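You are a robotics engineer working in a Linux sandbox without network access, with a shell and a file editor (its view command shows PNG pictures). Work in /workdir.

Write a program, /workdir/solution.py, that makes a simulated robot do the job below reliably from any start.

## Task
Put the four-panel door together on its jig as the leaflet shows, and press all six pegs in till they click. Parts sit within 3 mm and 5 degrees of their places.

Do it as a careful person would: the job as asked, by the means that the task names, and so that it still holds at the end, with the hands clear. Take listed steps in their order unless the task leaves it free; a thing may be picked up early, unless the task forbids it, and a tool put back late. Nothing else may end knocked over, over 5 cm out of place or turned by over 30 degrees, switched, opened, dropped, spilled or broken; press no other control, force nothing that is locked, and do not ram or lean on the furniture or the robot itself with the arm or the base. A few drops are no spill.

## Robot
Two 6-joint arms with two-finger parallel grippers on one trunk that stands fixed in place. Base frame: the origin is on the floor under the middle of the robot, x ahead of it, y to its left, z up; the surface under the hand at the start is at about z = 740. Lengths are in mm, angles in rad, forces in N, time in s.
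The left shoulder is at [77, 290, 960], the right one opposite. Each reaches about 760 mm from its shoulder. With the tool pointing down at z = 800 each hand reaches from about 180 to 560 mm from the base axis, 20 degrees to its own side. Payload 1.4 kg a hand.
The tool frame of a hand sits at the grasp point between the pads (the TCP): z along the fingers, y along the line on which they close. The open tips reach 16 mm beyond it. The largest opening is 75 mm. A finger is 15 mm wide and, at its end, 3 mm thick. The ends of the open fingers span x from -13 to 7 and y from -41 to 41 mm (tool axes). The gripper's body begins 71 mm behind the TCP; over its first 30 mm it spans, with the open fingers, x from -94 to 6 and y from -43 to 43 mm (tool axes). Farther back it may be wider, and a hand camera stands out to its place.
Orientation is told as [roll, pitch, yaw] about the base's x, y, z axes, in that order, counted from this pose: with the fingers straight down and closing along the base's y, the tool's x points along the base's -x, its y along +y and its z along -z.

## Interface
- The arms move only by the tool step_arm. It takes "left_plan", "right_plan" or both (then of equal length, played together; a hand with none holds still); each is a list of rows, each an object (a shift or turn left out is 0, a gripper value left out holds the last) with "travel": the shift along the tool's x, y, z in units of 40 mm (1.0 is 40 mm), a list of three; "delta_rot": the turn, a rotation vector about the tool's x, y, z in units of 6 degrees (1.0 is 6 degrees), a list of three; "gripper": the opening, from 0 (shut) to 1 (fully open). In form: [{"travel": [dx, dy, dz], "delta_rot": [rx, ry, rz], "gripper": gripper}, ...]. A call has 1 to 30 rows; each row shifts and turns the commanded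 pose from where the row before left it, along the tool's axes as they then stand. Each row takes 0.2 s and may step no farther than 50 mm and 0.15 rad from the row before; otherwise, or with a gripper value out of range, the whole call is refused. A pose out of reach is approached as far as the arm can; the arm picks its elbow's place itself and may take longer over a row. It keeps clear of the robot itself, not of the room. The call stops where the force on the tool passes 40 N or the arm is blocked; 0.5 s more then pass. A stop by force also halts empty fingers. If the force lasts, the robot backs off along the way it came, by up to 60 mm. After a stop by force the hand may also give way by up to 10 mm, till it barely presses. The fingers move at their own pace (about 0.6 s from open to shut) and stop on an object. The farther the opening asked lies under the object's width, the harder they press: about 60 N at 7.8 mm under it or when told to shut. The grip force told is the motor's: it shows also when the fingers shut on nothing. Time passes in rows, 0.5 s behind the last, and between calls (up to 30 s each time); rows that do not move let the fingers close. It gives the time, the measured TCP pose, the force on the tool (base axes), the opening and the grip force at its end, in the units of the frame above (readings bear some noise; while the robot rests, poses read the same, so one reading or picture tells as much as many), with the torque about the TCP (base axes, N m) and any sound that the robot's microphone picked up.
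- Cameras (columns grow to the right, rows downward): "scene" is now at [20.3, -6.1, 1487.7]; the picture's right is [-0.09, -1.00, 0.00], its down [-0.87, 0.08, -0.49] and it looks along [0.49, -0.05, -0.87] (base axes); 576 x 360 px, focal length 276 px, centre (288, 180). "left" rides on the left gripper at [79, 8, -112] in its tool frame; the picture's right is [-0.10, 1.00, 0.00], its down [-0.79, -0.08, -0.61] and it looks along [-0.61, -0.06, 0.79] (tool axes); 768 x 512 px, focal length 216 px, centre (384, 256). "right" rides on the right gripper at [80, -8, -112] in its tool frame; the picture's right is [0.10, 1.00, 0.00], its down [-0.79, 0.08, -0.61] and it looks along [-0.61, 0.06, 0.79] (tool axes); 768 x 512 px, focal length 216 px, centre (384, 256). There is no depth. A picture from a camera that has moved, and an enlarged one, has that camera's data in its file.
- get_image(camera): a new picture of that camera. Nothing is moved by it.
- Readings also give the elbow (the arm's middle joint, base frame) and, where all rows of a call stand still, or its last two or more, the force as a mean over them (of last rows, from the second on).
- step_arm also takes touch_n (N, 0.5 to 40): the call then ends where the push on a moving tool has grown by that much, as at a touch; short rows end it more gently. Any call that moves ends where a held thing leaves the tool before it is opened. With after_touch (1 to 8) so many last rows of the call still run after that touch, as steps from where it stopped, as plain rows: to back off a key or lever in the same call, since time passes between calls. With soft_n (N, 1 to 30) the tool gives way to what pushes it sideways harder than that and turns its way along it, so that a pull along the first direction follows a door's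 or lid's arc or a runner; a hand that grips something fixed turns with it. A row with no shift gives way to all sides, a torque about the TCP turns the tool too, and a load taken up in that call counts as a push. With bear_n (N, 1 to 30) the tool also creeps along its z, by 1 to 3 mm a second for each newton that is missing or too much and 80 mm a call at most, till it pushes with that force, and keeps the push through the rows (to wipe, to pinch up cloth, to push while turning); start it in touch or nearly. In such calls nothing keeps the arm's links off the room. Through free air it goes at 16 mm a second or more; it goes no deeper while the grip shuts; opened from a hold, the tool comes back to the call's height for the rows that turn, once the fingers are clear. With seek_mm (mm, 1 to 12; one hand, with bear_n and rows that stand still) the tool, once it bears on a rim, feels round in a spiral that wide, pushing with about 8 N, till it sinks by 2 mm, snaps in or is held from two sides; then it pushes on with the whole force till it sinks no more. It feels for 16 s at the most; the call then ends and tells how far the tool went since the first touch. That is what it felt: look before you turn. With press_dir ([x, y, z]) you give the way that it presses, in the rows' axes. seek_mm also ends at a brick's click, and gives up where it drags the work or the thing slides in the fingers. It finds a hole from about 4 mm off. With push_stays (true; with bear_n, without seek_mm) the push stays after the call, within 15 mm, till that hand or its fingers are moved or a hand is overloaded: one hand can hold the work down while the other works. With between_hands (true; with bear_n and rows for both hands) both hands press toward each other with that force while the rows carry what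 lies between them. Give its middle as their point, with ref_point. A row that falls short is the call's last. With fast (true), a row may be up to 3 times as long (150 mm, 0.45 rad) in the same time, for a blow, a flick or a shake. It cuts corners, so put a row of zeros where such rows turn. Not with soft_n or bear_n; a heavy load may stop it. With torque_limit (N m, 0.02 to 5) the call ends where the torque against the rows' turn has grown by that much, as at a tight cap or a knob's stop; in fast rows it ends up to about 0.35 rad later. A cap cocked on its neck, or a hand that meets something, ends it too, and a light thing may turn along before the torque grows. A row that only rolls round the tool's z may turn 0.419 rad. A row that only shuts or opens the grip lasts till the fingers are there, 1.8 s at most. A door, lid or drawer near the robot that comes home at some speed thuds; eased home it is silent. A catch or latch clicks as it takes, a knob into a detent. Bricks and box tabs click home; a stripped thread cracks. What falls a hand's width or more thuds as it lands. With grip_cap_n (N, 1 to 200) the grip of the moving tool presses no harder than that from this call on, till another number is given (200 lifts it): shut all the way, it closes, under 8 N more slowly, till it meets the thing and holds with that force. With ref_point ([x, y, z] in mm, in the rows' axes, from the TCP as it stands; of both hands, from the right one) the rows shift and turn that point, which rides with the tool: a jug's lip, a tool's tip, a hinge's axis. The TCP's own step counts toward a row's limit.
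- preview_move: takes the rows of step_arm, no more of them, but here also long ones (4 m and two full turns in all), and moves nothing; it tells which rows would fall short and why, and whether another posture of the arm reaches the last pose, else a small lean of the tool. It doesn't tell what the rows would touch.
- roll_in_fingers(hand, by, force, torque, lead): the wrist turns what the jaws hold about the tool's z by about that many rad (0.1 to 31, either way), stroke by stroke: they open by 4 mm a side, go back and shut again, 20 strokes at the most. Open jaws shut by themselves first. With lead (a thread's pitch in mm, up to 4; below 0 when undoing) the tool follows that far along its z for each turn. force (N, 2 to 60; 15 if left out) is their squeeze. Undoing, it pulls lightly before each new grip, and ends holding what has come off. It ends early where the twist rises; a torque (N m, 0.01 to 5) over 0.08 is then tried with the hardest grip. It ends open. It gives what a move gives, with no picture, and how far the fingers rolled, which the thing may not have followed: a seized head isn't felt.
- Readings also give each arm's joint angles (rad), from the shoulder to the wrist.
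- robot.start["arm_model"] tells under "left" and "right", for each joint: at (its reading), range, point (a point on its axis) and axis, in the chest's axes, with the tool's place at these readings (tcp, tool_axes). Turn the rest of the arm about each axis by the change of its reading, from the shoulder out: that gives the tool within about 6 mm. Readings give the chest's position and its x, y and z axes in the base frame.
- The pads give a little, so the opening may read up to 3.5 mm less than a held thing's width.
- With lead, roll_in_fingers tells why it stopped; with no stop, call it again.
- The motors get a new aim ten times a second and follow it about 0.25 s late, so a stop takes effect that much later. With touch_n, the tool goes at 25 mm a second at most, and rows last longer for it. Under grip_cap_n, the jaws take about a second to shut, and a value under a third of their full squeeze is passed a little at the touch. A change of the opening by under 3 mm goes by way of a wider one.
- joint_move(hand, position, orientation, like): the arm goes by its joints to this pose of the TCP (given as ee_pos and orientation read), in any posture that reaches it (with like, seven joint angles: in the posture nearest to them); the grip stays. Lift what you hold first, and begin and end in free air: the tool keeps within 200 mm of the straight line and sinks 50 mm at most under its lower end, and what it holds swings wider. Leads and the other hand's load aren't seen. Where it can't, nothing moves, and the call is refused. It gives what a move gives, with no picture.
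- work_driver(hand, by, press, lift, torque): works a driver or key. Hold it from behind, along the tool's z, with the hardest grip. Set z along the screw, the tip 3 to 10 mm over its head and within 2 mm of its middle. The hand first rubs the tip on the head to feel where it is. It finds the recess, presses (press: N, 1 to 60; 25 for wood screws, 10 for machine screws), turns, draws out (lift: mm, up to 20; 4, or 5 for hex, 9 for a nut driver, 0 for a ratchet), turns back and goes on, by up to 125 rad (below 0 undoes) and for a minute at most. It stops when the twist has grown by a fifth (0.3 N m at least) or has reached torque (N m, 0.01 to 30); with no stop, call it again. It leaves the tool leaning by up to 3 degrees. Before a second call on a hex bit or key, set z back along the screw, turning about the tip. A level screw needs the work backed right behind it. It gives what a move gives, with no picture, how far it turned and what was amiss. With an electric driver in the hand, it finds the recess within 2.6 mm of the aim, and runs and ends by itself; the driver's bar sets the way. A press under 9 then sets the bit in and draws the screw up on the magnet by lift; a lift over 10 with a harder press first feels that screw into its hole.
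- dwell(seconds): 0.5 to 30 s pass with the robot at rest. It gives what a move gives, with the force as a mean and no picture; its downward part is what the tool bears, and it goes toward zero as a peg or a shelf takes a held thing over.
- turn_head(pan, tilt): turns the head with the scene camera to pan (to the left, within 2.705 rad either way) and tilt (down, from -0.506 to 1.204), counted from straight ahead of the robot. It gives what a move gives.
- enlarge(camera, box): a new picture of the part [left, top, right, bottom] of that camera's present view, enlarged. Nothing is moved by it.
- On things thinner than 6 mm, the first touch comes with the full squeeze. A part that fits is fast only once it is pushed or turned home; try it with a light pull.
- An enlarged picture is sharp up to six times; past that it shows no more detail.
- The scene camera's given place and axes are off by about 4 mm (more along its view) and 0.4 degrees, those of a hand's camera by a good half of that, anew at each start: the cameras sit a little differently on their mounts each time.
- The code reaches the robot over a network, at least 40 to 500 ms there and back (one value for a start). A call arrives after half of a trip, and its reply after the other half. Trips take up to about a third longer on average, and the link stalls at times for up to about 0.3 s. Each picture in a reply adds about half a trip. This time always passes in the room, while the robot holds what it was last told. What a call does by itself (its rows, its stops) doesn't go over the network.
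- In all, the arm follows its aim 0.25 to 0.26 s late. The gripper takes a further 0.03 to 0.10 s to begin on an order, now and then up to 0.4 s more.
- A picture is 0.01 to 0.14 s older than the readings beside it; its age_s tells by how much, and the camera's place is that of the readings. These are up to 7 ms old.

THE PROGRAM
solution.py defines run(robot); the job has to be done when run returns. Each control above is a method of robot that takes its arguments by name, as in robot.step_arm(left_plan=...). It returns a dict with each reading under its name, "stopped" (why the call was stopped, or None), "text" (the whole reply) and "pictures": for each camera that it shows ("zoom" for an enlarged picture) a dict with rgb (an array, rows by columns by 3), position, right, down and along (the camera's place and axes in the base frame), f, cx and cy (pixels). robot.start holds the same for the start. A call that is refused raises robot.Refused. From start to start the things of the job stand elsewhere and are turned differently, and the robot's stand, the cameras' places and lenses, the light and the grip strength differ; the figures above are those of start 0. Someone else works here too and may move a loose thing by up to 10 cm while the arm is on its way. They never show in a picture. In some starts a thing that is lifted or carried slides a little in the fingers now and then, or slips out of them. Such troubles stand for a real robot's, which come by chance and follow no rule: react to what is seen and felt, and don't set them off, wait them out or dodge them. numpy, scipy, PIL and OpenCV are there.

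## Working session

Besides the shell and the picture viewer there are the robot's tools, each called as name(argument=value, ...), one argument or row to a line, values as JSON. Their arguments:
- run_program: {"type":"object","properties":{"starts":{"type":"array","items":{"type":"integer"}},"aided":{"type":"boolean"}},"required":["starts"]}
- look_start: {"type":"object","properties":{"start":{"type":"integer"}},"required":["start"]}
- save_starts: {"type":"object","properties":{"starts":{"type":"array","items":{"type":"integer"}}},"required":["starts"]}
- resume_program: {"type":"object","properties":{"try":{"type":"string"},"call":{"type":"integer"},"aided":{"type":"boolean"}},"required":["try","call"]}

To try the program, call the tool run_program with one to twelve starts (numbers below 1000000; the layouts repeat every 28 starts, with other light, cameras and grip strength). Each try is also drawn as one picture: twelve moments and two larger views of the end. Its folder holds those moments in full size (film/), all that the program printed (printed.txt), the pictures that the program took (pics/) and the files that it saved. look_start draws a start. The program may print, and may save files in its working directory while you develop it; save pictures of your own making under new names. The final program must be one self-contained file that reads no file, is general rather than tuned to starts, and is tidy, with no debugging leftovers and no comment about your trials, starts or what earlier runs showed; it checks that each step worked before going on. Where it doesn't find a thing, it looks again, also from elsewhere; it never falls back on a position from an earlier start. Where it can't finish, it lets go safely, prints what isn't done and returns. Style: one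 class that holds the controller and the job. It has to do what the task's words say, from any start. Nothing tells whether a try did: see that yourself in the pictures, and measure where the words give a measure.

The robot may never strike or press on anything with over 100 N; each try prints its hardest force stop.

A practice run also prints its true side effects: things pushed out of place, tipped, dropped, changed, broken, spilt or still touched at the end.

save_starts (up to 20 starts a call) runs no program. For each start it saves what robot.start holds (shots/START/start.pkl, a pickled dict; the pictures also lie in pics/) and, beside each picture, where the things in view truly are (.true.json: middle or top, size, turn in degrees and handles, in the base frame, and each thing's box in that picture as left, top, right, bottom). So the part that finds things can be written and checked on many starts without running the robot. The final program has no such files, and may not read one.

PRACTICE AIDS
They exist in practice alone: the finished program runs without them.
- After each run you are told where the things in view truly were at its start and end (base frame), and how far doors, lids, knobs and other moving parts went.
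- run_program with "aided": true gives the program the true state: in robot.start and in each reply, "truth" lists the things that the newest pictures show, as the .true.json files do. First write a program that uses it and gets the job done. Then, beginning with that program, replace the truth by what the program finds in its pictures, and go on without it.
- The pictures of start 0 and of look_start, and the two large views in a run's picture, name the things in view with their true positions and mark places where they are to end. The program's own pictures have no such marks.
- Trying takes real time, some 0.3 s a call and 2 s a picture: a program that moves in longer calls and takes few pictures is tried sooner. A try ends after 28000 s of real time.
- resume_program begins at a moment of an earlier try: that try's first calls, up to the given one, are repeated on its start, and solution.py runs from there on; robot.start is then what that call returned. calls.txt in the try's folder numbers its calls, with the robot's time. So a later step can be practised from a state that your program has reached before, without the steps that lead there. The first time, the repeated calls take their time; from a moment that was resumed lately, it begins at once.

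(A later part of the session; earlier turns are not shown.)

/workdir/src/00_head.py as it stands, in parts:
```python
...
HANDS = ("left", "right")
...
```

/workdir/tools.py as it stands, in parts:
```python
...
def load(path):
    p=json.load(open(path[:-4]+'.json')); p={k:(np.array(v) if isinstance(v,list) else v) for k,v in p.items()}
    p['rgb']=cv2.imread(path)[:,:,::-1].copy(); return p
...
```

```bash
cd /workdir && sed -n 190,400p src/70_handle.py; cat src/75_fetch.py
```

```text
                self.let_go(arm, TABLE_Z + BOARD, 8)
                return
            self.glide(arm, goal(-143, middle, 0, 0), stride=6, free=False)
        raise Setback("the %s doesn't go in between the rails" % part.kind)

    def enter_stile(self, arm, slot):
        """Tap the stile aslant onto the three tenons, one after the other. Each that is in follows it sideways."""
        part, rails = arm.held, self.rails()
        side = 1 if inv(arm.grasp)[1, 3] > 0 else -1
        taps = {k: iter(enumerate(TAPS)) for k in (-side, 0, side)}
        slants, drift = {-side: (4, 4), 0: (4, 3.2), side: (2.6, 0)}, 0

        def tenon(k):
            return self.on_jig(rails[k + 1], (-RAIL_END, 0, 0))

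        def mortise(k):
            return self.on_jig(part, (17, k * RAIL_PITCH, 0)) - tenon(k)

        def goal(k, depth, aside, slant, z=-.5, force=(0, 0)):
            return self.held_at(arm, (17, k * RAIL_PITCH), *tenon(k)[:2] + (depth, aside), side * slant, z, force)

        self.travel(arm, goal(-side, -8, 0, 4, 25))
        self.look(arm, rails)
        self.glide(arm, goal(-side, -6, 0, 4, 6))
        self.look(arm, rails)
        self.glide(arm, goal(-side, -6, 0, 4, -1.5), stride=5, free=False)
        while (k := next((k for k in taps if mortise(k)[0] < 8.3), None)) is not None:
            count, (aside, sweep) = next(taps[k], (None, (0, 0)))
            if count is None:
                raise Setback("the stile doesn't go onto the tenons")
            (slant, last), y, sweep = slants[k], aside + drift, side * sweep
            self.glide(arm, goal(k, min(mortise(k)[0], 3), y - sweep, slant, force=(-.6, 0)), goal(k, 9, y - sweep, slant),
                       goal(k, 9, y + sweep, slant, force=(.5, sweep / 3)),
                       goal(k, 11.5, y + sweep / 2, last, force=(min(1.5 + count / 2, 5), 0)), stride=2.5, free=False)
            self.look(arm, rails, learn=False)
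            self.trace("tapped", k, count, aside, sweep, round(drift, 1), mortise(k), part, [round(tenon(j)[1], 1) for j in (-1, 0, 1)])
            drift -= 0 if sweep else np.clip(.7 * (mortise(k)[1] - aside), -3, 3)
        self.glide(arm, goal(0, 11, -tenon(0)[1], 0), stride=2.5, free=False)
        self.look(arm, learn=False)
        self.let_go(arm, TABLE_Z + BOARD, 6)

    def vantages(self, x, y):
        """Bring a hand's camera over a point of the jig, in one way after the other."""
        ways = [(arm, self.jig.pose @ grasp_pose(x, y, yaw, tilt, 70), abs(yaw) + 2 * abs(tilt - .2) + 3 * arm.parked)
                for arm in self.arms.values() for yaw in (0, -.5, .5) for tilt in (.2, .4, .6)]
        ways.sort(key=lambda way: way[2] + .15 / np.clip(self.room(*way[:2]), 1e-3, .3))
        for arm, goal, _ in ways[:3]:
            self.use(arm)
            self.travel(arm, goal, grip=75)
            yield arm
        raise Setback("the door can't be made out")

    def overlook(self, targets, x=-95, y=0):
        """Look at things on the jig from above a point of it; from elsewhere too if they don't show."""
        for arm in self.vantages(x, y):
            if self.look(arm, targets) is not None and all(self.seen(t) for t in targets):
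                return

    def seek(self, arm, part, guesses):
        """Look for a part on the jig at one pose after the other. Returns whether it was found."""
        before = part.pose
        for part.pose in guesses:
            if self.look(arm, [part] + self.rails()) is not None and self.seen(part):
                return True
        part.pose = before
        return False

    def push_stance(self, start, end, level):
        """The cost, the arm and the first TCP pose of the best way to move the shut fingertips over the jig."""
        way = np.r_[end - start, 0]
        poses = np.array([grasp_pose(0, 0, np.arctan2(way[1], way[0]) + turn, tilt, 4 + level)
                          for turn in (np.pi / 2, -np.pi / 2) for tilt in np.arange(-.3, .65, .1)])
        poses[:, :2, 3] = start - 12 * poses[:, :2, 2]
        poses, ends = self.jig.pose @ poses, self.jig.pose @ pose(way) @ poses
        awkward = 4 / np.clip(self.clearance(poses, 0), .1, 6) + 4 * (np.tile(np.arange(-.3, .65, .1), 2) - .2) ** 2
        cost = np.array([awkward + .15 / np.clip(self.room(arm, np.array([poses, ends])).min(0), 1e-3, .3) + 2 * arm.parked
                         for arm in self.arms.values()])
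        side, k = np.unravel_index(cost.argmin(), cost.shape)
        return cost.min(), self.arms[HANDS[side]], poses[k]

    def push(self, start, end, targets, missing=None, level=BOARD):
        """Move the shut fingertips from start to end, both in the jig's axes, and lift them again.

        With missing, a function that tells how far the work has yet to go, they creep on till it is there.
        """
        start, end = np.array(start, float), np.array(end, float)
        cost, arm, first = self.push_stance(start, end, level)
        ahead = unit(end - start)

        def tips(at, z=0):
            return moved(first, self.jig.pose[:3, :3] @ np.r_[at - start, z])

        self.trace("push", arm.name, first[:3, 2], cost)
        self.use(arm)
        self.travel(arm, tips(start, 22), grip=0)
        self.look(arm, targets)
        self.glide(arm, tips(start), stride=10)
        self.glide(arm, tips(end), stride=4, free=False)
        for _ in range(10 if missing else 0):
            self.look(arm, targets, learn=False)
            self.trace("creep", end, missing(), *targets)
            if missing() < .4 or not all(self.seen(t) for t in targets):
                break
            end = end + ahead * np.clip(.7 * missing(), .8, 1.5)
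            self.glide(arm, tips(end), free=False)
        self.glide(arm, tips(end - 12 * ahead), tips(end - 12 * ahead, 35), stride=10, free=False)
        return arm

    def nudge(self, part):
        """Push a fallen part off what it leans on, or topple it from its edge, the way that leaves it most level."""
        others = [thing("room for a peg", t.pose) if t.kind == "peg" else t for t in self.without(part)]
        outline, normal = apply(part.pose, SHAPES[part.kind].edges[:, :3]), part.pose[:3, 2]
        yaw, on_edge, options = yaw_of(part.pose), abs(normal[2]) < .45, []
        for angle, length in itertools.product(yaw + np.arange(8) * np.pi / 4, (25, 50, 90)):
            axes = flat(*outline[:, :2].mean(0), TABLE_Z, angle)
            local = apply(inv(axes), outline)
            met = local[abs(local[:, 1]) < 5]
            rear, top = met[:, 0].min(), met[met[:, 0] < met[:, 0].min() + 12, 2].max()
            lane = apply(axes, [(x, y, 0) for x in np.arange(rear - 17, rear + length, 3) for y in (-8, 0, 8)])
            level = self.ground(lane, others).max() - TABLE_Z
            rests = [self.rested(part.kind, *apply(axes, (x, 0, 0))[:2], yaw, others) for x in np.linspace(0, length, 7)]
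            heights, uphill = np.array([T[2, 3] for T in rests]) - TABLE_Z, -normal @ axes[:3, 0]
            if level < top - 6 and np.diff(heights).max() < 3 and (on_edge or uphill < .14):
                level = max(level, top - 14) if on_edge else level
                start, end = apply(inv(self.jig.pose) @ axes, [(rear - 12, 0, 0), (rear + length - 3, 0, 0)])[:, :2]
                cost = self.push_stance(start, end, level)[0] + heights[-1] / 4 + 30 * np.linalg.norm(rests[-1][2, :2])
                cost += length * (1 + 2 * np.cos(angle)) / 50 - 5 * on_edge * abs(uphill) + self.random.uniform(0, 3)
                options.append((cost, start, end, level, rests[-1]))
        cost, start, end, level, rest = min(options, key=lambda option: option[0], default=[np.inf] * 5)
        self.trace("nudge", cost, start, end, level)
        if cost > 55:
            raise Setback("the fallen %s can neither be gripped nor pushed" % part.kind)
        self.push(start, end, [part], level=level)
        part.pose = rest
        self.forget(part)
        self.survey()

    def seat(self, part):
        """Push a part along the jig till it sits in its place."""
        _, home, y = part.placed
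        rear = SHAPES[part.kind].corners[:, 0].max() + 3
        spots = (-90, 90) if part.kind == "stile" else (0,)
        for extra in (8, 12, 16, 22, None):
            backs = [self.on_jig(part, (0, spot, 0)) for spot in spots]
            short = [home - back[0] for back in backs]
            part.seated = max(short) < (1 if part.kind in ("stile", "rail") else 2)
            if part.seated:
                return
            if extra is None:
                raise Setback("the %s doesn't go home" % part.kind)
            x, aside, _ = backs[np.argmax(short)] if min(short) < 1 else self.on_jig(part)
            pusher = self.push((x - rear - 8, aside), (home - rear + extra, aside), [part])
            way = twist(part.pose, self.jig.pose @ flat(home, y, BOARD))
            guesses = [moved(part.pose, way * share) for share in np.linspace(1, 0, int(max(short) / 15) + 2)]
            any(self.seek(arm, part, guesses) for arm in itertools.chain([pusher], self.vantages(home, y)))
            self.trace("pushed", part, *self.rails())

    def close_rails(self):
        """Push the end rails in against the panels, so that the three tenons stand as the stile's mortises do."""
        rails = self.rails()
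        self.overlook(rails)
        for side in (1, -1):
            rail = rails[1 + side]
            splay = side * (self.on_jig(rail, (-RAIL_END, 0, 0)) - self.on_jig(rails[1], (-RAIL_END, 0, 0)))[1] - RAIL_PITCH
            self.trace("splay", side, splay, *rails)
            if splay > 1.5:
                self.push((-98, self.on_jig(rail, (-42, 0, 0))[1] + side * 28), (-98, side * (RAIL_PITCH + 16.6)), [rail])
                self.overlook(rails)

    def square(self, within):
        """Push the loose stile along itself till the door is square within so many mm."""
        stile = self.stile()
        for _ in range(4):
            self.overlook([stile], -110)
            x, y, _ = self.on_jig(stile)
            self.trace("square", stile)
            if abs(y) < within:
                return
            side = np.sign(y)
            self.push((x, y + side * 141), (x, y + side * 133), [stile], lambda: side * self.on_jig(stile)[1])
        if abs(y) > 2:
            raise Setback("the door stays out of square")

    # ---------------------------------------------------------------- pushing far parts within reach

    @staticmethod
    def pusher(kind, rake=None):
        """The shut fingertips as a means to push, or the far end of the stile, held at the TCP pose rake.

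        Its axes lie on the table, x pointing outward. It has stances for pushes to the right and to the left,
        and three outlines, as complex numbers: the least and the most that meets a part, and what must clear it.
        """
        if rake is None:
            leans = np.arange(-.3, .8, .15)
            stances = np.array([[pose(turn=(0, -lean, 0)) @ DOWN @ flat(0, 0, 0, turn) for lean in leans]
                                for turn in (-np.pi / 2, np.pi / 2)])
            stances[..., :3, 3] = (0, 0, 5) - stances[..., :3, :3] @ (.75, 0, 16)
            return SimpleNamespace(rake=False, stances=stances, awkward=.2 * abs(leans - .2), slants=(.45, 1.57, 2.7),
                                   outlines=[-np.linspace(0, length, 3) + 0j for length in (0, 8, 16)], radius=5,
                                   opening=0, edges=np.zeros((0, 3)))
        side = -np.sign(rake[1, 3])
        hold = inv(flat(0, side * 129, 0, side * np.pi / 2)) @ rake
        pitches = np.arange(.22, .72, .06)
        stances = np.array([[pose((0, 0, -1), (0, pitch, 0)) @ hold for pitch in pitches]] * 2)
        lengths = (16, 34, 75) if kind == "panel" else (26, 52, 75)
        return SimpleNamespace(
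            rake=True, stances=stances, awkward=pitches - .22, slants=(.95, 1.57, 2.2), radius=3, opening=34,
            outlines=[(np.linspace(0, -length, 7)[:, None] + (14j, -14j)).ravel() for length in lengths],
            edges=apply(inv(hold), [(x, y, 0) for x in range(5, -240, -14) for y in (-17, 17)]))

    def stance_costs(self, arm, pusher, places, heading, left, part):
        """The TCP poses with the pusher at places in each stance, and what a push costs there."""
        poses = flats(places.real, places.imag, TABLE_Z, heading)[..., None, :, :] @ pusher.stances[left]
        room = np.minimum(self.room(arm, poses) / .2, 1)
        near = room > .45
        room[near] = np.minimum(room[near], self.clearance(poses[near], pusher.opening, part, False, pusher.edges) / 10)
        return poses, np.where(room > .45, 2 - room + pusher.awkward, 100)

    def strokes(self, kind, pusher, headings, yaws):
        """Straight pushes of a part that lies at the origin at these yaws, each with two ways it may turn out."""
        heading, left, slant, share = (a.ravel() for a in np.meshgrid(
            range(len(headings)), (0, 1), pusher.slants, np.linspace(-.8, .8, 5), indexing="ij"))
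        facing = np.exp(1j * headings[heading])
        way, axes = facing * np.exp(1j * slant * (2 * left - 1)), np.exp(1j * yaws)[:, None]
        corners = SHAPES[kind].corners
        half, spread = corners[:, :2].max(0), np.linalg.norm(corners[corners[:, 2] == 0][0, :2])

        def gap(z):
            return self.distance(kind, np.stack([z.real, z.imag, np.full(z.shape, 9)], -1)) - pusher.radius

        breadth = abs((way / axes).imag) * half[0] + abs((way / axes).real) * half[1]
        start = way * (1j * share * breadth - 180) - facing * pusher.outlines[0].mean()
        for _ in range(20):
            start += way * np.maximum(gap((start[..., None] + facing[:, None] * pusher.outlines[2]) / axes[..., None]).min(-1) - 8, 0)
        points = np.array([(start + aside * way)[..., None] + facing[:, None] * outline
                           for aside, outline in zip((-3j, 3j), pusher.outlines)])
        shift, yaw, ends = np.zeros(points.shape[:-1], complex), np.zeros(points.shape[:-1]) + yaws[:, None], []
        for length in range(1, 121):
            axes = np.exp(1j * yaw)
            at = (points + (way * length - shift)[..., None]) / axes[..., None]
            at = np.take_along_axis(at, gap(at).argmin(-1)[..., None], -1)[..., 0]
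            normal = np.exp(1j * np.angle(gap(at - .5) - gap(at + .5) + 1j * (gap(at - .5j) - gap(at + .5j))))
            lever = 1j * (at + pusher.radius * normal) / spread
            sticking = way / axes - lever * (way / axes * lever.conj()).real / (1 + abs(lever) ** 2)
            force = normal * np.exp(1j * np.clip(np.angle(sticking / normal), -FRICTION_ANGLE, FRICTION_ANGLE))
            spin = (force * lever.conj()).real
            size = np.maximum(-gap(at), 0) / np.maximum(((force + lever * spin) / normal).real, .3)
            shift, yaw = shift + size * force * axes, yaw + size * spin / spread
            if length in (25, 45, 75, 120):
                ends.append((heading, left, start, start + way * length, shift, yaw))
        return SimpleNamespace(**{name: np.concatenate(column, -1) for name, column in zip(
            ("heading", "left", "start", "end", "shift", "yaw"), zip(*ends))})

    @staticmethod
    def cells(chart, x, y, shift=0j, yaw=0):
        """Where in a chart's flattened tables the poses lie that are so far from x and y."""
        (nx, ny, turns), corner = chart.blocked.shape, chart.places[0, 0]
        i, j = (np.clip(np.rint(d / 10), 0, n - 1).astype(np.int32)
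                for d, n in ((x + shift.real - corner.real, nx), (y + shift.imag - corner.imag, ny)))
        return i * ny * turns + np.rint(np.multiply(yaw, turns / np.pi)).astype(np.int32) % turns + j * turns

    def stroke_costs(self, chart, strokes, x, y, yaws):
        """The cost of every push of the part at these poses."""
        table = (2 * strokes.heading + strokes.left).astype(np.int32) * chart.places.size
        cost = np.maximum(*[chart.costs.take(self.cells(chart, x, y, at) // chart.blocked.shape[2] + table)
                            for at in (strokes.start, strokes.end)])
        halfway = self.cells(chart, x, y, strokes.shift.mean(0) / 2, (yaws[:, None] + strokes.yaw.mean(0)) / 2)
        return cost + abs(strokes.end - strokes.start).astype(np.float32) / 200 + chart.blocked.take(halfway)

    def push_chart(self, arm, pusher, part):
        """For the poses round a part: how many pushes it takes from there till it can be gripped."""
        x, y = part.pose[0, 3] + np.arange(-140, 101, 10)[:, None], part.pose[1, 3] + np.arange(-380, 381, 10)
        yaws = np.arange(18) * np.pi / 18
        poses = flats(x[..., None], y[:, None], TABLE_Z, yaws)
        half = SHAPES[part.kind].corners[:, :2].max(0)
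        rim = np.array([(a * half[0], b * half[1], 6, 1) for a in (-1, -.5, 0, .5, 1) for b in (-1, -.5, 0, .5, 1)
                        if max(abs(a), abs(b)) == 1])
        gap = self.gaps((poses @ rim.T).swapaxes(-1, -2)[..., :3], part).min(-1)
        chart = SimpleNamespace(
            arm=arm, rake=pusher.rake, places=x + 1j * y, blocked=np.clip(6 - gap, 0, 12).astype(np.float32) / 2,
            headings=np.arctan2(*(part.pose[:3, 3] - arm.base)[1::-1]) + np.arange(-2, 3) * .33 - .2 * arm.side * pusher.rake)
        chart.blocked[[0, -1]] = chart.blocked[:, [0, -1]] = 30
        chart.costs = np.array([self.stance_costs(arm, pusher, chart.places, heading, left, part)[1].min(-1)
                                for heading in chart.headings for left in (0, 1)], np.float32)
        ready, ways = np.zeros(gap.shape, bool), GRASPS[part.kind]
        for taker, grasp in itertools.product(self.arms.values(), ways.poses[ways.handy]):
            tried = ~ready & (gap > 0) & (abs(chart.places - complex(*taker.base[:2])) < 720)[..., None]
            tried[tried] = self.room(taker, poses[tried] @ grasp) > .15
            ready[tried] = self.clearance(poses[tried] @ grasp, ways.width + SPARE_OPENING, part) > 4
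        strokes, x, y = self.strokes(part.kind, pusher, chart.headings, yaws), x[..., None, None], y[:, None, None]
        cost = self.stroke_costs(chart, strokes, x, y, yaws)
        first, second = (self.cells(chart, x, y, *outcome) for outcome in zip(strokes.shift, strokes.yaw))
        steps = np.where(ready, 0, 30.0)
        for _ in range(20):
            chart.steps = gaussian_filter(steps + chart.blocked, .6, mode=("nearest", "nearest", "wrap")).astype(np.float32)
            steps = np.array([(c + (chart.steps.take(a) + chart.steps.take(b)) / 2).min(-1) for c, a, b in zip(cost, first, second)])
            steps = np.where(ready, 0, np.minimum(steps, 30))
        chart.cost = steps.take(self.cells(chart, *part.pose[:2, 3], yaw=yaw_of(part.pose))) + 3 * pusher.rake
        return chart

    def best_chart(self, part):
        """The chart of the arm and the means by which a part is soonest fetched."""
        charts, ways = [], GRASPS["stile"]
        for rake, arm in itertools.product((None, ways.poses[ways.rakes][0]), self.arms.values()):
            distance = np.linalg.norm(part.pose[:2, 3] - arm.base[:2])
            if distance < 700 if rake is None else (500 < distance < 820 and part.kind != "stile" and self.loose("stile")):
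                charts.append(self.push_chart(arm, self.pusher(part.kind, rake), part))
                self.trace("chart", arm.name, charts[-1].rake, round(float(charts[-1].cost), 1))
                if charts[-1].cost < 5:
                    break
        if not charts:
            raise Setback("the %s lies beyond reach" % part.kind)
        return min(charts, key=lambda chart: chart.cost)

    def best_stroke(self, chart, pusher, part):
        """The TCP poses along the most useful push, its heading, and the pose in which it should leave the part."""
        (x, y), yaws = part.pose[:2, 3], np.array([yaw_of(part.pose)])
        strokes = self.strokes(part.kind, pusher, chart.headings, yaws)
        goals, yaw = complex(x, y) + strokes.shift[:, 0], strokes.yaw[:, 0]
        at = (goals - chart.places[0, 0]) / 10
        cost = self.stroke_costs(chart, strokes, x, y, yaws)[0] + np.mean(map_coordinates(
            chart.steps, [at.real, at.imag, yaw * 18 / np.pi], order=1, mode="grid-wrap"), 0)
        cost[(abs(strokes.shift[:, 0]) + 30 * abs(yaw - yaws)).mean(0) < 10] = np.inf
        for k in np.argsort(cost)[:60]:
            line, heading = complex(x, y) + np.linspace(strokes.start[0, k], strokes.end[0, k], 7), chart.headings[strokes.heading[k]]
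            poses, costs = self.stance_costs(chart.arm, pusher, line, heading, strokes.left[k], part)
            poses = poses[:, costs.max(0).argmin()]
            if max(cost[k], costs.max(0).min()) < 30 and self.clearance(poses[:1], pusher.opening, None, False, pusher.edges)[0] > 2:
                self.trace("stroke", round(float(cost[k]), 1), line[[0, -1]].view(float), round(np.degrees(heading)), costs.max(0).argmin(), round(costs.max(0).min(), 2))
                return poses, heading, flat(goals[:, k].mean().real, goals[:, k].mean().imag, TABLE_Z, yaw[:, k].mean())
        raise Setback("the %s can't be pushed within reach" % part.kind)

    def stroke(self, arm, part, poses, heading):
        """Come in from the robot's side, lower the pusher beside a part, push, and leave the same way."""
        inward, ahead = -140 * np.array([np.cos(heading), np.sin(heading), 0]), unit(poses[-1, :3, 3] - poses[0, :3, 3])
        self.use(arm)
        self.travel(arm, self.above(arm, moved(poses[0], inward * bool(arm.held)), 65), grip=0)
        self.look(arm)
        self.glide(arm, self.above(arm, poses[0], 60), self.above(arm, poses[0], 26))
        planned = part.pose
        self.look(arm, [part])
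        poses = flat(*part.pose[:2, 3] - planned[:2, 3]) @ poses
        self.glide(arm, poses[0], stride=8, free=False)
        self.trace("lowered", twist(poses[0], self.tool(arm)) * (1, 1, 1, 57, 57, 57))
        self.glide(arm, *poses[1:], stride=8, free=False)
        short = (poses[-1, :3, 3] - self.tool(arm)[:3, 3]) @ ahead
        self.trace("pushed", twist(poses[-1], self.tool(arm)) * (1, 1, 1, 57, 57, 57))
        back = moved(poses[-1], -10 * ahead)
        clear = self.above(arm, back, 60)
        self.glide(arm, moved(poses[-1], ahead * np.clip(short, 0, 15)), back, clear,
                   moved(clear, inward * bool(arm.held)), stride=12, free=False)

    def fetch(self, part):
        """Push a part that can't be gripped where it lies, stroke by stroke, till it can."""
        chart, expected = self.best_chart(part), part.pose
        arm = chart.arm
        if chart.rake:
            costs = np.where(GRASPS["stile"].rakes & np.array([[other is arm] for other in self.arms.values()]), 0, np.inf)
            self.bring("stile", lambda stile: {(None, 0): costs})
        for count in range(16):
            if count or chart.rake:
                self.survey()
                part = min(self.loose(part.kind), key=lambda t: np.linalg.norm(t.pose[:3, 3] - expected[:3, 3]), default=None)
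                if part is None:
                    raise Setback("a part is lost from sight")
                self.trace("stroked", part.pose[:2, 3], round(np.degrees(yaw_of(part.pose))), twist(expected, part.pose)[:2],
                           round(np.degrees(wrap(2 * (yaw_of(part.pose) - yaw_of(expected))) / 2)))
            if self.grasp_costs(part, [part.pose]).min() < 4 + count / 2:
                break
            poses, heading, expected = self.best_stroke(chart, self.pusher(part.kind, inv(arm.grasp) if arm.held else None), part)
            self.stroke(arm, part, poses, heading)
        if arm.held:
            self.release(arm)
```

```bash
cd /workdir && cat src/80_pegs.py src/85_job.py src/90_run.py exp/dev.py exp/full.py off.py t31.py
```

```text
    # ---------------------------------------------------------------- pegs

    def peg_stances(self, arm, point, peg):
        """For each tilt of the fingers, the least cost of holding the peg at a point, and the heading for it."""
        headings = np.arctan2(*(point - arm.base)[1::-1]) + np.arange(-1, 1.1, .25)
        poses = np.array([flat(*point, yaw) @ peg_grasp(tilt) for tilt in PEG_TILTS for yaw in headings])
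        room = np.minimum(self.room(arm, poses), self.room(arm, flat(0, 0, 22) @ poses))
        gap = self.clearance(poses, 22, peg)
        cost = np.where((room > .04) & (gap > 1), .15 / np.clip(room, .01, .3) + 2 / np.clip(gap, 1, 6), np.inf)
        cost = cost.reshape(len(PEG_TILTS), -1) + (headings - headings.mean()) ** 2
        return cost.min(1), headings[cost.argmin(1)]

    def peg_route(self, mouth):
        """The best arm, peg and grasp for a hole, with the headings at the peg and at the hole."""
        routes = []
        begun = [peg for peg in self.loose("peg") if np.linalg.norm(peg.pose[:2, 3] - mouth[:2]) < 8]
        for arm in self.arms.values():
            there, leave = self.peg_stances(arm, mouth - (0, 0, HOLE_DEPTH), begun[0] if begun else None)
            for peg in begun or self.loose("peg"):
                here, take = self.peg_stances(arm, peg.pose[:3, 3], peg)
                cost = here + there + 4 * (PEG_TILTS - .25) ** 2 + .2 * arm.parked - arm.side * peg.pose[0, 3] / 1000
                k = cost.argmin()
                routes.append((cost[k], arm, peg, peg_grasp(PEG_TILTS[k]), take[k], leave[k]))
        if not routes or not np.isfinite(min(r[0] for r in routes)):
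            raise Setback("no peg can be brought to the hole")
        return min(routes, key=lambda r: r[0])[1:]

    def draw_peg(self, arm, peg, grasp, heading):
        """Grip a standing peg and draw it out, unless the squeeze has made it click."""
        def goal():
            return flat(*peg.pose[:3, 3], heading) @ grasp

        self.use(arm)
        self.travel(arm, self.above(arm, goal(), 50), grip=22)
        self.sight(arm, peg)
        self.glide(arm, self.above(arm, goal(), 18))
        self.sight(arm, peg, around=apply(peg.pose, (0, 0, 22)))
        self.glide(arm, goal(), stride=6)
        self.settle(arm, goal(), 1.8, 6)
        self.clicked = False
        self.set_grip(arm, 0, grip_cap_n=45)
        tool = self.look(arm)
        if tool is None or not 4 < arm.width < 9:
            raise Setback("the fingers missed the peg")
        arm.held, peg.rides, arm.grasp = peg, True, inv(tool) @ flat(*peg.pose[:3, 3], heading)
        arm.origin = peg.pose
        self.trace("peg grasp", inv(arm.grasp)[:3, 3] - grasp[:3, 3], arm.width)
        if not self.clicked:
            self.glide(arm, self.above(arm, tool, 22), stride=4, free=False)

    def mouth(self, hole):
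        """The middle of a hole's rim."""
        if hole[1] > 0:
            return apply(self.jig.pose, (*hole[1:], DOOR_TOP))
        return apply(self.stile().pose, (17 - HOLE_INSET, hole[2], THICK))

    def sink_peg(self, arm, hole, heading):
        """Feel the held peg into a hole and press it down till it clicks."""
        peg = arm.held

        def goal(x, y, z):
            return flat(*self.mouth(hole), heading) @ flat(x, y, z) @ inv(arm.grasp)

        self.use(arm)
        self.travel(arm, goal(0, 0, 20))
        self.sight(arm, peg, around=self.mouth(hole) + (0, 0, 22), zoom=4)
        self.trace("peg grasp", arm.grasp[:3, 3], arm.grasp[:3, 2], arm.width)
        for x, y in ((-.8, 0), (-2, 0), (0, 0), (-3.5, 0), (-5, 0), (-1, 2), (-1, -2), (2, 0)):
            self.glide(arm, goal(x, y, 5), stride=5, free=False)
            self.look(arm, [self.stile()] * (hole[1] < 0), around=self.mouth(hole))
            self.settle(arm, goal(x, y, 4), 1, 2)
            self.glide(arm, goal(x, y, -HOLE_DEPTH), stride=2.5, free=False)
            self.look(arm, learn=False)
            self.trace("peg at", x, y, peg.pose[:3, 3] - self.mouth(hole), arm.force, self.stile())
            if peg.pose[2, 3] < self.mouth(hole)[2] - 3.5:
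                break
        else:
            raise Setback("the peg doesn't find its hole")
        for force in (8, 12, 16, 20, 24):
            if self.clicked or self.press(arm, force)["stopped"]:
                break
            self.trace("pressed", force, arm.force)

    def set_peg(self, hole):
        """Bring a peg to a hole and press it till it clicks. One that stays silent, or pops, is gripped anew."""
        for _ in range(4):
            arm = next((arm for arm in self.arms.values() if arm.held), None)
            if arm is None:
                arm, peg, grasp, take, arm.heading = self.peg_route(self.mouth(hole))
                self.trace("peg route", arm.name, peg.pose[:3, 3], grasp[:3, 2], take, arm.heading)
                self.draw_peg(arm, peg, grasp, take)
            peg = arm.held
            if not self.clicked or np.linalg.norm(peg.pose[:2, 3] - self.mouth(hole)[:2]) > 8:
                self.clicked = False
                self.sink_peg(arm, hole, arm.heading)
            self.play(arm, [arm.read])
            self.set_grip(arm, 18)
            peg.pose, peg.rides, arm.held = flat(*self.mouth(hole) - (0, 0, HOLE_DEPTH)), False, None
            self.glide(arm, self.above(arm, self.tool(arm), 25), stride=6, free=False)
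            if self.clicked:
                peg.placed = hole
                return
            self.trace("NO CLICK")
        raise Setback("the peg doesn't click")

    # ---------------------------------------------------------------- the job

    def withdraw(self, arm):
        """Slide a held part back out of the door. One that is caught in its place, or sticks, is let go there."""
        part = arm.held
        self.look(arm, learn=False)
        slot = next((slot for slot in self.empty(SLOTS) if slot[0] == part.kind and self.caught(part, slot)), None)
        out = SLIDES[part.kind][0]
        if slot is None and self.on_jig(part)[0] > out:
            self.glide(arm, moved(self.tool(arm), self.jig.pose[:3, 0] * (out - self.on_jig(part)[0])), stride=5, free=False)
            self.look(arm, learn=False)
        self.trace("withdrawn", part, slot)
        if self.on_jig(part)[0] > out + 12:
            arm.grasp = arm.grasp @ flat(0, 0, 0, np.pi * (part.pose[:3, 0] @ self.jig.pose[:3, 0] < 0))
            part.placed, part.fallen = slot, slot is None
            self.let_go(arm, TABLE_Z + BOARD, 8)

    def release(self, arm):
        """Put down what a hand still holds, or open it where it is, and lift it clear."""
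        part = arm.held
        if part and arm.width < 2.5:
            self.lose(arm)
        if part is None:
            self.set_grip(arm, min(arm.width + 10, 75))
            return self.glide(arm, self.above(arm, self.tool(arm), 30), stride=10, free=False)
        part.pose = self.tool(arm) @ arm.grasp
        T = inv(self.jig.pose) @ part.pose
        if part.kind != "peg" and T[2, 3] < BOARD + 12 and -175 < T[0, 3] < 0 and abs(T[1, 3]) < 135 and abs(T[1, 0]) < .2:
            self.withdraw(arm)
        if arm.held:
            spots = self.free_spots(part)
            poses = spots @ inv(arm.grasp)
            cost = .15 / np.clip(self.room(arm, poses), 1e-3, .3) + np.hypot(spots[:, 0, 3] - 350, spots[:, 1, 3]) / 200
            cost += 20 * (self.clearance(poses, arm.width + SPARE_OPENING, part, False) < 3)
            self.put_down(arm, spots[cost.argmin()] if cost.min() < 20 else arm.origin)

    def take_stock(self):
        """Free the hands, look over the table, and find out how the hands stand if that isn't known."""
        for arm in self.arms.values():
            keeps_peg = arm.held and arm.held.kind == "peg" and arm.width > 2.5
            if (arm.held or not arm.parked) and not keeps_peg:
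                self.release(arm)
        for _ in range(3):
            self.survey()
            if not any(self.missing(kind) for kind in GRASPS):
                break
        for arm in self.arms.values():
            if not arm.oriented:
                self.find_bearings(arm)

    def persist(self, step, *arguments):
        """Do a step. After each setback, take stock and try again."""
        for attempt in range(10):
            try:
                if attempt:
                    self.take_stock()
                return step(*arguments)
            except Setback as setback:
                self.trace("SETBACK", setback)
                reason = str(setback)
                print("Setback:", reason)
        raise Setback(reason)

    def find_bearings(self, arm):
        """Find out how a hand truly stands, by looks at the jig."""
        self.use(arm)
        found, arm.looks = 0, []
        for x, y, height in ((-110, 90, 100), (-150, 150, 70), (-160, 60, 130), (-120, 130, 150), (-140, 100, 60)):
            self.travel(arm, self.jig.pose @ grasp_pose(x, -y * arm.side, 0, .4, height))
            found += self.look(arm) is not None
            arm.oriented = found == 2
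            if arm.oriented:
                return
        raise Setback("the %s hand's camera doesn't find the jig" % arm.name)

    def clear_work(self):
        """Take away the loose parts that lie on the jig, just before it, or on other things."""
        work = thing("room to work", self.jig.pose)
        for _ in range(6):
            parts = [t for kind in GRASPS for t in self.loose(kind) if t.fallen or self.apart(t, work) < 0]
            if not parts:
                return
            self.trace("clearing", *parts)
            self.lay_open(max(parts, key=lambda t: t.pose[2, 3]))
        raise Setback("the jig can't be cleared")

    def add_part(self, stage):
        """Bring a part to one of the empty places of a stage and lead it in."""
        kind, slots = stage[0][0], self.empty(stage)
        self.clear_work()
        if not all(t.seated for t in self.things if t.placed) or not slots:
            return
        if kind == "stile":
            self.close_rails()
        arm, slot = self.bring(kind, lambda part: self.slot_costs(part, slots))
        part = arm.held
        {"rail": self.enter_rail, "stile": self.enter_stile}.get(kind, self.enter_between_rails)(arm, slot)
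        part.placed = slot
        if kind == "rail":
            self.look(arm, [part])

    def empty(self, places):
        return [place for place in places if not any(t.placed == place for t in self.things)]

    def assemble(self):
        for arm in self.arms.values():
            self.persist(self.calibrate, arm)
        self.persist(self.take_stock)
        for stage in STAGES:
            while self.empty(stage):
                self.trace("=====", stage[0][0])
                self.persist(self.add_part, stage)
                for part in [t for t in self.things if t.placed and not t.seated]:
                    self.persist(self.seat, part)
        self.persist(self.square, 1.5)
        for _ in range(3):
            for hole in HOLES:
                self.trace("=====", hole)
                self.persist(self.set_peg, hole)
            self.persist(self.square, 1.2)
            if self.clicked:
                return
            for t in self.things:
                t.placed = None if t.kind == "peg" else t.placed
        raise Setback("a peg keeps coming loose")

    def run(self):
        try:
            self.assemble()
            print("The door is together and pegged.")
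        except (Setback, self.robot.Refused) as reason:
            print("Stopped: %s. Not in place: %s." % (reason, ", ".join(place[0] for place in self.empty(SLOTS + HOLES)) or "none"))
        for arm in self.arms.values():
            for step in [self.release] * bool(arm.held) + [self.park] * (not arm.parked):
                try:
                    step(arm)
                except (Setback, self.robot.Refused) as reason:
                    print("The %s hand isn't clear: %s." % (arm.name, reason))
def run(robot):
    DoorAssembly(robot).run()
import pickle,os,time,sys,json
np.set_printoptions(precision=1,suppress=True,linewidth=200)
class Proxy:
    def __init__(s,r,n=0): s._r=r; s.n=n; s.start=r.start; s.Refused=r.Refused; s.t=0; s.open_at=None
    def __getattr__(s,k):
        f=getattr(s._r,k)
        def g(**kw):
            if s.n>LIMIT: raise OverBudget()
            if s.open_at and k=="step_arm":
                for plan in ("left_plan","right_plan"):
                    if plan in kw: kw[plan][max(len(kw[plan])-2,0)]["gripper"]=s.open_at
                s.open_at=None
            s.n+=1; r=f(**kw)
            if r.get("time_s"): s.t=r["time_s"]
            if r.get("stopped"): LOG("STOPPED",r["stopped"])
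            if "short" in r["text"] or "reach" in r["text"]: LOG("TEXT",r["text"][:200].replace("\n"," | "))
            i=r["text"].find("heard")
            if i>=0: LOG("SOUND",r["text"][i:i+120].replace("\n"," | "),r.get("heard"))
            s.last=r
            return r
        return g
C=None; DUMP=False; LIMIT=1100
class OverBudget(Exception): pass
def LOG(*a):
    with open("log.txt","a") as f: print(f"[{C.robot.n if C else 0}]",*a,file=f)
def P6(T,ref=None):
    if ref is not None: T=inv(ref)@T
    e=Rotation.from_matrix(T[:3,:3]).as_euler("xyz",degrees=True)
    return "(%.1f %.1f %.1f | %.1f %.1f %.1f)"%(*T[:3,3],*e)
def draw(p,res,s=1):
    im=np.clip(255*(p['rgb'][:,:,::-1]/255.)**.8,0,255).astype(np.uint8)
    im=cv2.resize(im,None,fx=s,fy=s,interpolation=cv2.INTER_CUBIC)
    for e in res.edges:
        if e.picture is p:
            for u,tr,er in zip(e.pixel,e.trust,e.error):
                c=(0,255,0) if tr>.2 and abs(er)<2.5*e.noise else (0,0,255) if tr>.2 else (255,128,0)
                cv2.circle(im,(int(u[0]*s*16-8),int(u[1]*s*16-8)),12,c,-1,cv2.LINE_AA,4)
    return im
def trace(self,what,*a):
    if what=="look":
        arm,pics,res,near,worked,d=a
        LOG("look",arm.name,"ok" if worked else "FAIL",d[:3],np.degrees(d[3:])," ".join(f"{t.kind[:2]}{'*' if t.rides else ''}:{t.found}/{t.shown}" for t in near if t.shown>9))
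        if DUMP: pickle.dump(([{k:v for k,v in p.items() if k!='image'} for p in pics],self.gains[arm.name],res.camera,near,arm.mount,arm.width),open(f'l{self.robot.n:04d}.pkl','wb'))
        for k,p in enumerate(pics): cv2.imwrite(f"v{self.robot.n:04d}_{k}.jpg",draw(p,res),[1,85])
    else: LOG(what,*[x.kind[:2]+P6(x.pose,self.jig.pose) if hasattr(x,'kind') else x for x in a])
DoorAssembly.trace=trace
_play=DoorAssembly.play
def play(self,arm,poses,grip=None,**o):
    r=_play(self,arm,poses,grip,**o)
    with open("joints.txt","a") as f: print(self.robot.n,arm.side,int(bool(r["stopped"])),*np.r_[self.joints(arm,arm.command)[0],arm.q,arm.force,r[arm.name+"_moment"],np.delete(r[arm.name+"_joint angles"],2)].round(5).tolist(),file=f)
    return r
DoorAssembly.play=play
_look=DoorAssembly.look
def look(self,arm,*a,**k):
    g=arm.grasp if arm.held else None; r=_look(self,arm,*a,**k)
    if g is not None and arm.held and np.linalg.norm(twist(g,arm.grasp)*(1,1,1,50,50,50))>2.5: LOG("SLID",arm.held.kind,twist(g,arm.grasp)*(1,1,1,57,57,57))
    return r
DoorAssembly.look=look
def checkpoint(c,name):
    r=c.robot; st={k:v for k,v in c.__dict__.items() if k!="robot"}
    pickle.dump((r.n,r.start,st),open(f"cp_{name}.pkl","wb")); LOG("checkpoint",name,"t=%.0f"%r.t)
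def begin(robot,resume=None):
    global C
    if resume and robot.start["time_s"]>1:
        n,start,st=pickle.load(open(resume,"rb")); c=DoorAssembly.__new__(DoorAssembly); c.__dict__.update(st)
        c.robot=Proxy(robot,n); c.robot.start=start; C=c; return c,True
    C=c=DoorAssembly(Proxy(robot)); return c,False
def true_world(c):
    s=int(os.getcwd().split("start")[-1].split("_")[0])%28; T={}
    for cam in ('scene','left','right'):
        for t in json.load(open(f'/workdir/shots/{s}/pics/000_{cam}.true.json'))['things']: T[(t['name'],tuple(t['centre']))]=t
    tr=list(T.values()); pg=min([t for t in tr if 'peg' in t['name']],key=lambda t:t['centre'][0])['centre']
    c.jig=thing('jig',flat(pg[0]+151,pg[1]+194,740)); c.things=[c.jig,thing('rack',flat(pg[0]+90,pg[1],740),RESTING)]
    c.things+=[thing('peg',flat(pg[0]+36*k,pg[1],744),RESTING*(1,1,0,0,0,0)) for k in range(6)]
    for t in tr:
        kind={'end rail':'rail','lock rail':'rail','short muntin':'muntin','raised panel':'panel','loose door stile':'stile'}.get(t['name'])
        if kind:
            o=thing(kind,flat(*t['centre'][:2],740,np.radians(t['yaw'])+(-np.pi/2 if kind=='rail' else np.pi/2)),RESTING); o.name=t['name']; o.groove=int(o.name=='end rail'); c.things.append(o)
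def grasp_at(x,y,yaw,tilt,clear=3):
    z=clear+16*np.cos(tilt)+max(6.5*np.sin(tilt),-5*np.sin(tilt))
    return flat(x,y,z,yaw)@pose(turn=(0,-tilt,0))@DOWN
T0=time.time()
_map=DoorAssembly.map_table
def map_table(self):
    v=_map(self); cv2.imwrite(f"m{self.robot.n:04d}.jpg",np.clip(v.image[::-1,::-1,::-1],0,255).astype(np.uint8)); return v
DoorAssembly.map_table=map_table
_persist=DoorAssembly.persist
def persist(self,step,*a):
    r=_persist(self,step,*a)
    if step.__name__ in("seat","set_peg","take_stock","square"):
        self.cp=getattr(self,"cp",0)+1; checkpoint(self,"%02d"%self.cp); LOG("cpu %.0f wall %.0f"%(time.process_time(),time.time()-T0))
    return r
DoorAssembly.persist=persist
def run(robot):
    c,res=begin(robot,RESUME)
    try: c.run()
    except OverBudget: print("OVER BUDGET")
RESUME=None; DUMP=False
# offline controller from a checkpoint
import sys; sys.path.insert(0,'/workdir')
from tools import *
import types,time,glob
src=open('/workdir/src/00_head.py').read()+"\n\n"+"".join(open(f).read() for f in sorted(glob.glob('/workdir/src/[1-8]*.py')))
exec(compile(src,'offsrc','exec'))
np.set_printoptions(precision=1,suppress=True,linewidth=200)
def P6(T,ref=None):
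    if ref is not None: T=inv(ref)@T
    e=Rotation.from_matrix(T[:3,:3]).as_euler("xyz",degrees=True)
    return "(%.1f %.1f %.1f | %.1f %.1f %.1f)"%(*T[:3,3],*e)
def ctrl(f,quiet=False):
    n,start,st=pickle.load(open(f,'rb'))
    c=DoorAssembly(SimpleNamespace(start=start)); 
    for k,v in st.items(): setattr(c,k,v)
    for t in c.things:
        t.searches=0; t.fallen=getattr(t,'fallen',False); t.seated=getattr(t,'seated',bool(t.placed))
    for a in c.arms.values(): a.oriented=True
    c.trace=(lambda *a:None) if quiet else lambda what,*a:print(what,*[x.kind[:2]+P6(x.pose,c.jig.pose) if hasattr(x,'kind') else x for x in a])
    return c
def feed(c,run,n):
    """scene pictures from pics/n_scene.png on"""
    def pic(name,whole=None,camera=None,around=None,zoom=1):
        if whole is None: p=load(f'{run}/pics/{n:03d}_scene.png')
        else:
            ps=[load(f) for k in range(1,9) for f in glob.glob(f'{run}/pics/{n+k:03d}_zoom.png')]
            ps=[p for p in ps if np.allclose(p['along'],whole['along'],atol=1e-3)]
            p=min(ps,key=lambda p:np.linalg.norm((c.project(p,camera,around)-(288,180))/(288,180))+abs(p['f']/whole['f']-zoom)*.05); p['zoom']=p['f']/whole['f']
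        p['image']=p['rgb'].astype(np.float32)*c.gains[name]; return p
    c.picture=pic; c.robot.turn_head=lambda **k:None; c.note=lambda r:None
    for a in c.arms.values(): a.parked=True
def show(c,p,cam,things,out,s=2):
    im=cv2.resize(p['rgb'][:,:,::-1].copy(),None,fx=s,fy=s,interpolation=cv2.INTER_CUBIC)
    e=c.expected_edges(p,cam,c.things,things)
    for u in e.pixel: cv2.circle(im,(int(u[0]*s*16-8),int(u[1]*s*16-8)),12,(0,255,0),-1,cv2.LINE_AA,4)
    cv2.imwrite(out,im)
import glob,re,sys
for d in sorted(glob.glob(f'runs/{sys.argv[1]}_start*'),key=lambda d:int(d.split('start')[-1])):
    try: L=open(d+'/log.txt').read().splitlines()
    except: continue
    s=int(d.split('start')[-1]); T='\n'.join(L)
    rails=len(re.findall(r'\] rail ra',T)); ent=len(re.findall(r'\] entered',T)); taps=''.join(m for m in re.findall(r'tapped -?\d (\d+)',T))
    print(f"== {s} (L{s%28}) calls {L[-1].split()[0]} strokes {T.count('] stroke ')} rail {rails} ent {ent} push {T.count('] push ')} taps {taps} pegat {T.count('peg at')} noclick {T.count('NO CLICK')} lookfail {T.count('FAIL')} slid {T.count('SLID')}")
    for l in L:
        if 'SETBACK' in l or 'STOPPED' in l: print('    ',l[:110])
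```

```bash
cd /workdir && cat > t40.py <<'E'
# evaluate lag learning rules on logged moves
import sys,glob,pickle
from off import *
np.set_printoptions(precision=1,suppress=True,linewidth=220)
for d in sorted(glob.glob('runs/038_start*')):
    cps=sorted(glob.glob(d+'/cp_*.pkl'))
    out=[]
    for f in cps[1:11:3]:
        n,start,st=pickle.load(open(f,'rb'))
        out.append((n,[st['arms'][h].lag*1e3 for h in HANDS]))
    print(d)
    for n,(l,r) in out: print('  ',n,'L',l[0].round().astype(int),l[1].round().astype(int),' R',r[0].round().astype(int),r[1].round().astype(int))
E
python3 t40.py
```

```text
runs/038_start168
   54 L [ -4 -14 -12 -14 -10 -10] [ 2 13 10  9  9  5]  R [ -8 -17 -11  -4 -11 -10] [ 3 14  5 11  9  7]
   175 L [  0 -28 -17  -7 -11  -1] [ 5 11  7 10  8 10]  R [ -5 -16 -11   1 -13  -2] [18 -7  4 14  4 16]
   503 L [  2 -36 -11  -1  -9  -2] [  5  15 -12  11   9  12]  R [ -2 -31 -12 -14 -25   1] [16 -1  8 13 10 15]
   636 L [  2 -36 -11  -1  -9  -2] [ 5 15 -2 12  7 13]  R [ 13 -36 -24   6 -11  11] [18 -1 -8 26  9 20]
runs/038_start169
   113 L [ -3 -10 -12 -10  -9  -9] [ 1 24 -1 11 11  7]  R [ -6 -18 -12  -7  -9 -10] [ 4 16  5 10 10  7]
   222 L [  1  -9 -12  -9  -7   0] [-1 27 -1 10 11  4]  R [  2 -22 -16  -3  -8  -8] [14 -3  9 19  9  5]
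   667 L [ -9  -9 -12  -5  -7  -4] [-3 28 -7 10 11  1]  R [  4 -22 -19   4 -17   5] [ 8 25 -9 12 13 14]
   797 L [ -4 -11 -12  -5  -7  -4] [-3 28 -3 10 14  7]  R [  3 -26 -14 -11  -8  -4] [12  6 17 10  8  6]
runs/038_start171
   60 L [ -3 -21 -12  -6 -10  -7] [ 2 14  5 12 11  7]  R [ -5 -15 -11 -11  -9  -7] [ 4 16  7 12 10  8]
   148 L [ -2 -16 -12 -11 -10  -5] [ 2 14  4 11 13  6]  R [ -5 -15 -11 -14  -8  -8] [ 2 14  6 12  9  5]
   895 L [  0  -9 -17  -8 -12  -5] [ 0 15  2 13 11  6]  R [ -3   0 -24 -18 -15 -10] [-4  9 20 24  6 -3]
runs/038_start172
   54 L [ -7 -21  -6 -12  -7  -3] [ 4 14  7  9 10  7]  R [ -3 -13 -14  -8  -8  -4] [ 3 18  5 11  8  7]
   148 L [ -4 -14  -9  -4  -7  -1] [ 0 17 -2  8  8  7]  R [ -4 -13 -14  -7  -6  -4] [ 3 11  7 11  8  5]
   226 L [ -4 -14  -9  -4  -7  -1] [ 0 17 -2  8  8  7]  R [ -3 -13 -14   0  -5  -4] [ 0 10 -3 11  8  7]
   393 L [ -4 -20  -8   5  -8  -7] [  2  18 -11   9   8   5]  R [ -1 -26 -11  10  -3   0] [ 2 20 -9 26 11 11]
runs/038_start173
   51 L [ -6 -16 -12  -5 -10 -10] [ 1 11  2  8  5  4]  R [ -8 -16 -10 -10  -9  -9] [ 1 12  8 10  9  3]
   133 L [ -7 -10 -12 -12 -15 -10] [ 1 16 -2 11  8  5]  R [ -7 -16 -10 -11 -10  -8] [ 2  8 12 10  8  4]
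   216 L [ -5  -8 -12   0 -14 -10] [ 1 14 -5 15  8  5]  R [ -7 -12 -10  -9 -11 -14] [-1  9 11  8  9 -2]
   425 L [ -5   0 -12   1 -14 -10] [-1 15 -5 17  4  3]  R [ -9   0   9 -17 -17 -15] [-6  9  0  4  6 -3]
runs/038_start174
   51 L [ -6 -18 -10 -18  -9  -9] [ 3 10 14  8 12  5]  R [ -4 -21 -10  -9  -9  -5] [ 2 15  8 12  8  7]
   142 L [ -6 -10 -10  -6 -12  -9] [ 1 12 -3 15 12  4]  R [ -4 -21 -10 -12  -8  -5] [ 4 15  7 12 10  7]
   222 L [ -7 -10 -10  -3 -11 -11] [ 0 15  0 15  8  3]  R [ -2 -23 -10  -6  -6  -8] [ 2 21  0 12 13 10]
   346 L [ -5  -6 -24  -2  -9  -6] [ 1 19 -3 14  9  6]  R [  0 -19 -10  -6  -4  -2] [ 1 21 -3 13 13  4]
runs/038_start175
   53 L [ -5 -17  -9 -10  -8 -10] [ 1 12  5 11  8  6]  R [ -2 -23  -9  -3  -7  -5] [ 6 15  6  9 10  9]
   131 L [ -6 -19  -9  -6 -11  -7] [ 3  8  7 12  9  9]  R [ -2 -23  -9 -13  -8  -5] [ 4 10 15  9 13  7]
   301 L [ -6 -19  -9  -6 -10  -5] [ 4  7 11 12  9  9]  R [-10 -11  -9  -4 -21 -14] [-5  6 -7 21  6 -1]
   401 L [ -3 -24 -15   3  -9  -2] [ 3 14 -7 14  7 11]  R [ -8  -8 -24   5  -7  -7] [ -4   4 -10  26   7  -1]
runs/038_start177
   56 L [ -5  -9 -12 -14  -9 -11] [ 1 12  8 13  4  4]  R [ -5 -16 -12  -9  -9  -5] [ 4 11  8 10  8  8]
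   149 L [ -5 -15 -14  -8  -9  -9] [ 2 12  8 14  6  4]  R [ -5 -16 -10  -9  -9  -4] [ 3 17  4 10  9  3]
   304 L [ -1 -22 -14  -8 -10  -8] [ 3 12 15  8  6  7]  R [ -3 -17 -24  -9 -17  -6] [ 1 15  3  7  8  2]
   406 L [  0 -21 -14 -10 -10  -6] [ 2 13  7 10  7  4]  R [ -4  -9 -24 -11 -15  -6] [-1 15  9  5  2  5]
runs/038_start178
   71 L [ -4 -21  -9 -13 -12  -8] [ 4 12  5 11 11  6]  R [ -3 -19 -12  -7  -9  -6] [ 5 11  6 13 10  6]
   181 L [ -3 -15 -13  -9  -8  -8] [ 6 11 10 12 13  4]  R [ -5 -24 -10  -9  -9  -4] [ 6 13  8 13 10  6]
   261 L [ -2 -23 -13  -9  -6  -8] [ 5 13  8 11 11  7]  R [ -5 -18 -10 -21 -12  -3] [ 0  6 13 13  7  3]
   411 L [ -4 -22 -17  -5  -5  -3] [ 3 14  3 14 14 14]  R [ -1 -14 -12  -9  -7  -6] [ 9 13  6 11  8  3]
runs/038_start180
   54 L [ -5 -18 -12 -12  -6  -6] [ 3 13  9 12  8  6]  R [ -4 -21  -8  -7  -9  -7] [ 2 14  6 10  9  5]
   143 L [ -3 -22  -9  -9  -5  -3] [ 4 12  6 10  9  6]  R [ -3 -21  -8  -9  -7  -5] [ 7  9  9 10 10  5]
   222 L [ -3 -22  -9  -6  -5  -3] [ 4 17 -4 10  7  7]  R [ -2 -31  -8 -10  -6  -5] [ 6 12  8  9  9  7]
   358 L [ -4 -22  -9   0  -9  -3] [  3  23 -10  14   6   6]  R [ -3 -35 -15   2  -9  -6] [ 5 18  0 14 10  8]
runs/038_start184
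   78 L [ -1 -11 -13  -3 -10  -2] [ 6 23  3 10  8  7]  R [ -6 -17 -10 -10  -9  -8] [ 5 12 12 10  9 10]
   172 L [ -1  -5 -19   1 -15  -3] [ 4 14  2 18  9  6]  R [ -2 -17 -10  -6   0  -8] [ 9 -5  8 10 17  5]
   352 L [  3   0 -19   0 -20  -6] [ 3 16 -2 21 10  9]  R [ -2 -36 -10   2  -1  -8] [ 8  4 -5 24 15  5]
   480 L [  1   0 -19  -1 -15  -5] [ 4 12  1 23 -1  3]  R [  4 -33 -10   3 -10  -8] [ 5  6 -9 24 17  2]
runs/038_start186
   57 L [ -6 -13  -8 -17  -9  -6] [ 1 10  7 11  7  2]  R [ -7 -18 -12  -4  -9  -7] [ 4 21  4 11  9  9]
   159 L [ -4 -12  -7  -2  -9  -5] [ 1 12 -1 13  7  1]  R [ -6 -21 -12  -3  -8  -9] [ 3 14  2 11  8  5]
   287 L [ -4 -12  -7  -2  -9  -5] [ 1 12 -1 13  7  1]  R [ -5 -19 -12  -9  -5  -9] [ 2 15  6 14 11  7]
   406 L [ -4 -12  -7  -2  -9  -5] [ 1 12 -1 13  7  1]  R [ -5 -19 -12  10  -9  -8] [  1  28 -12  14   8   5]
```

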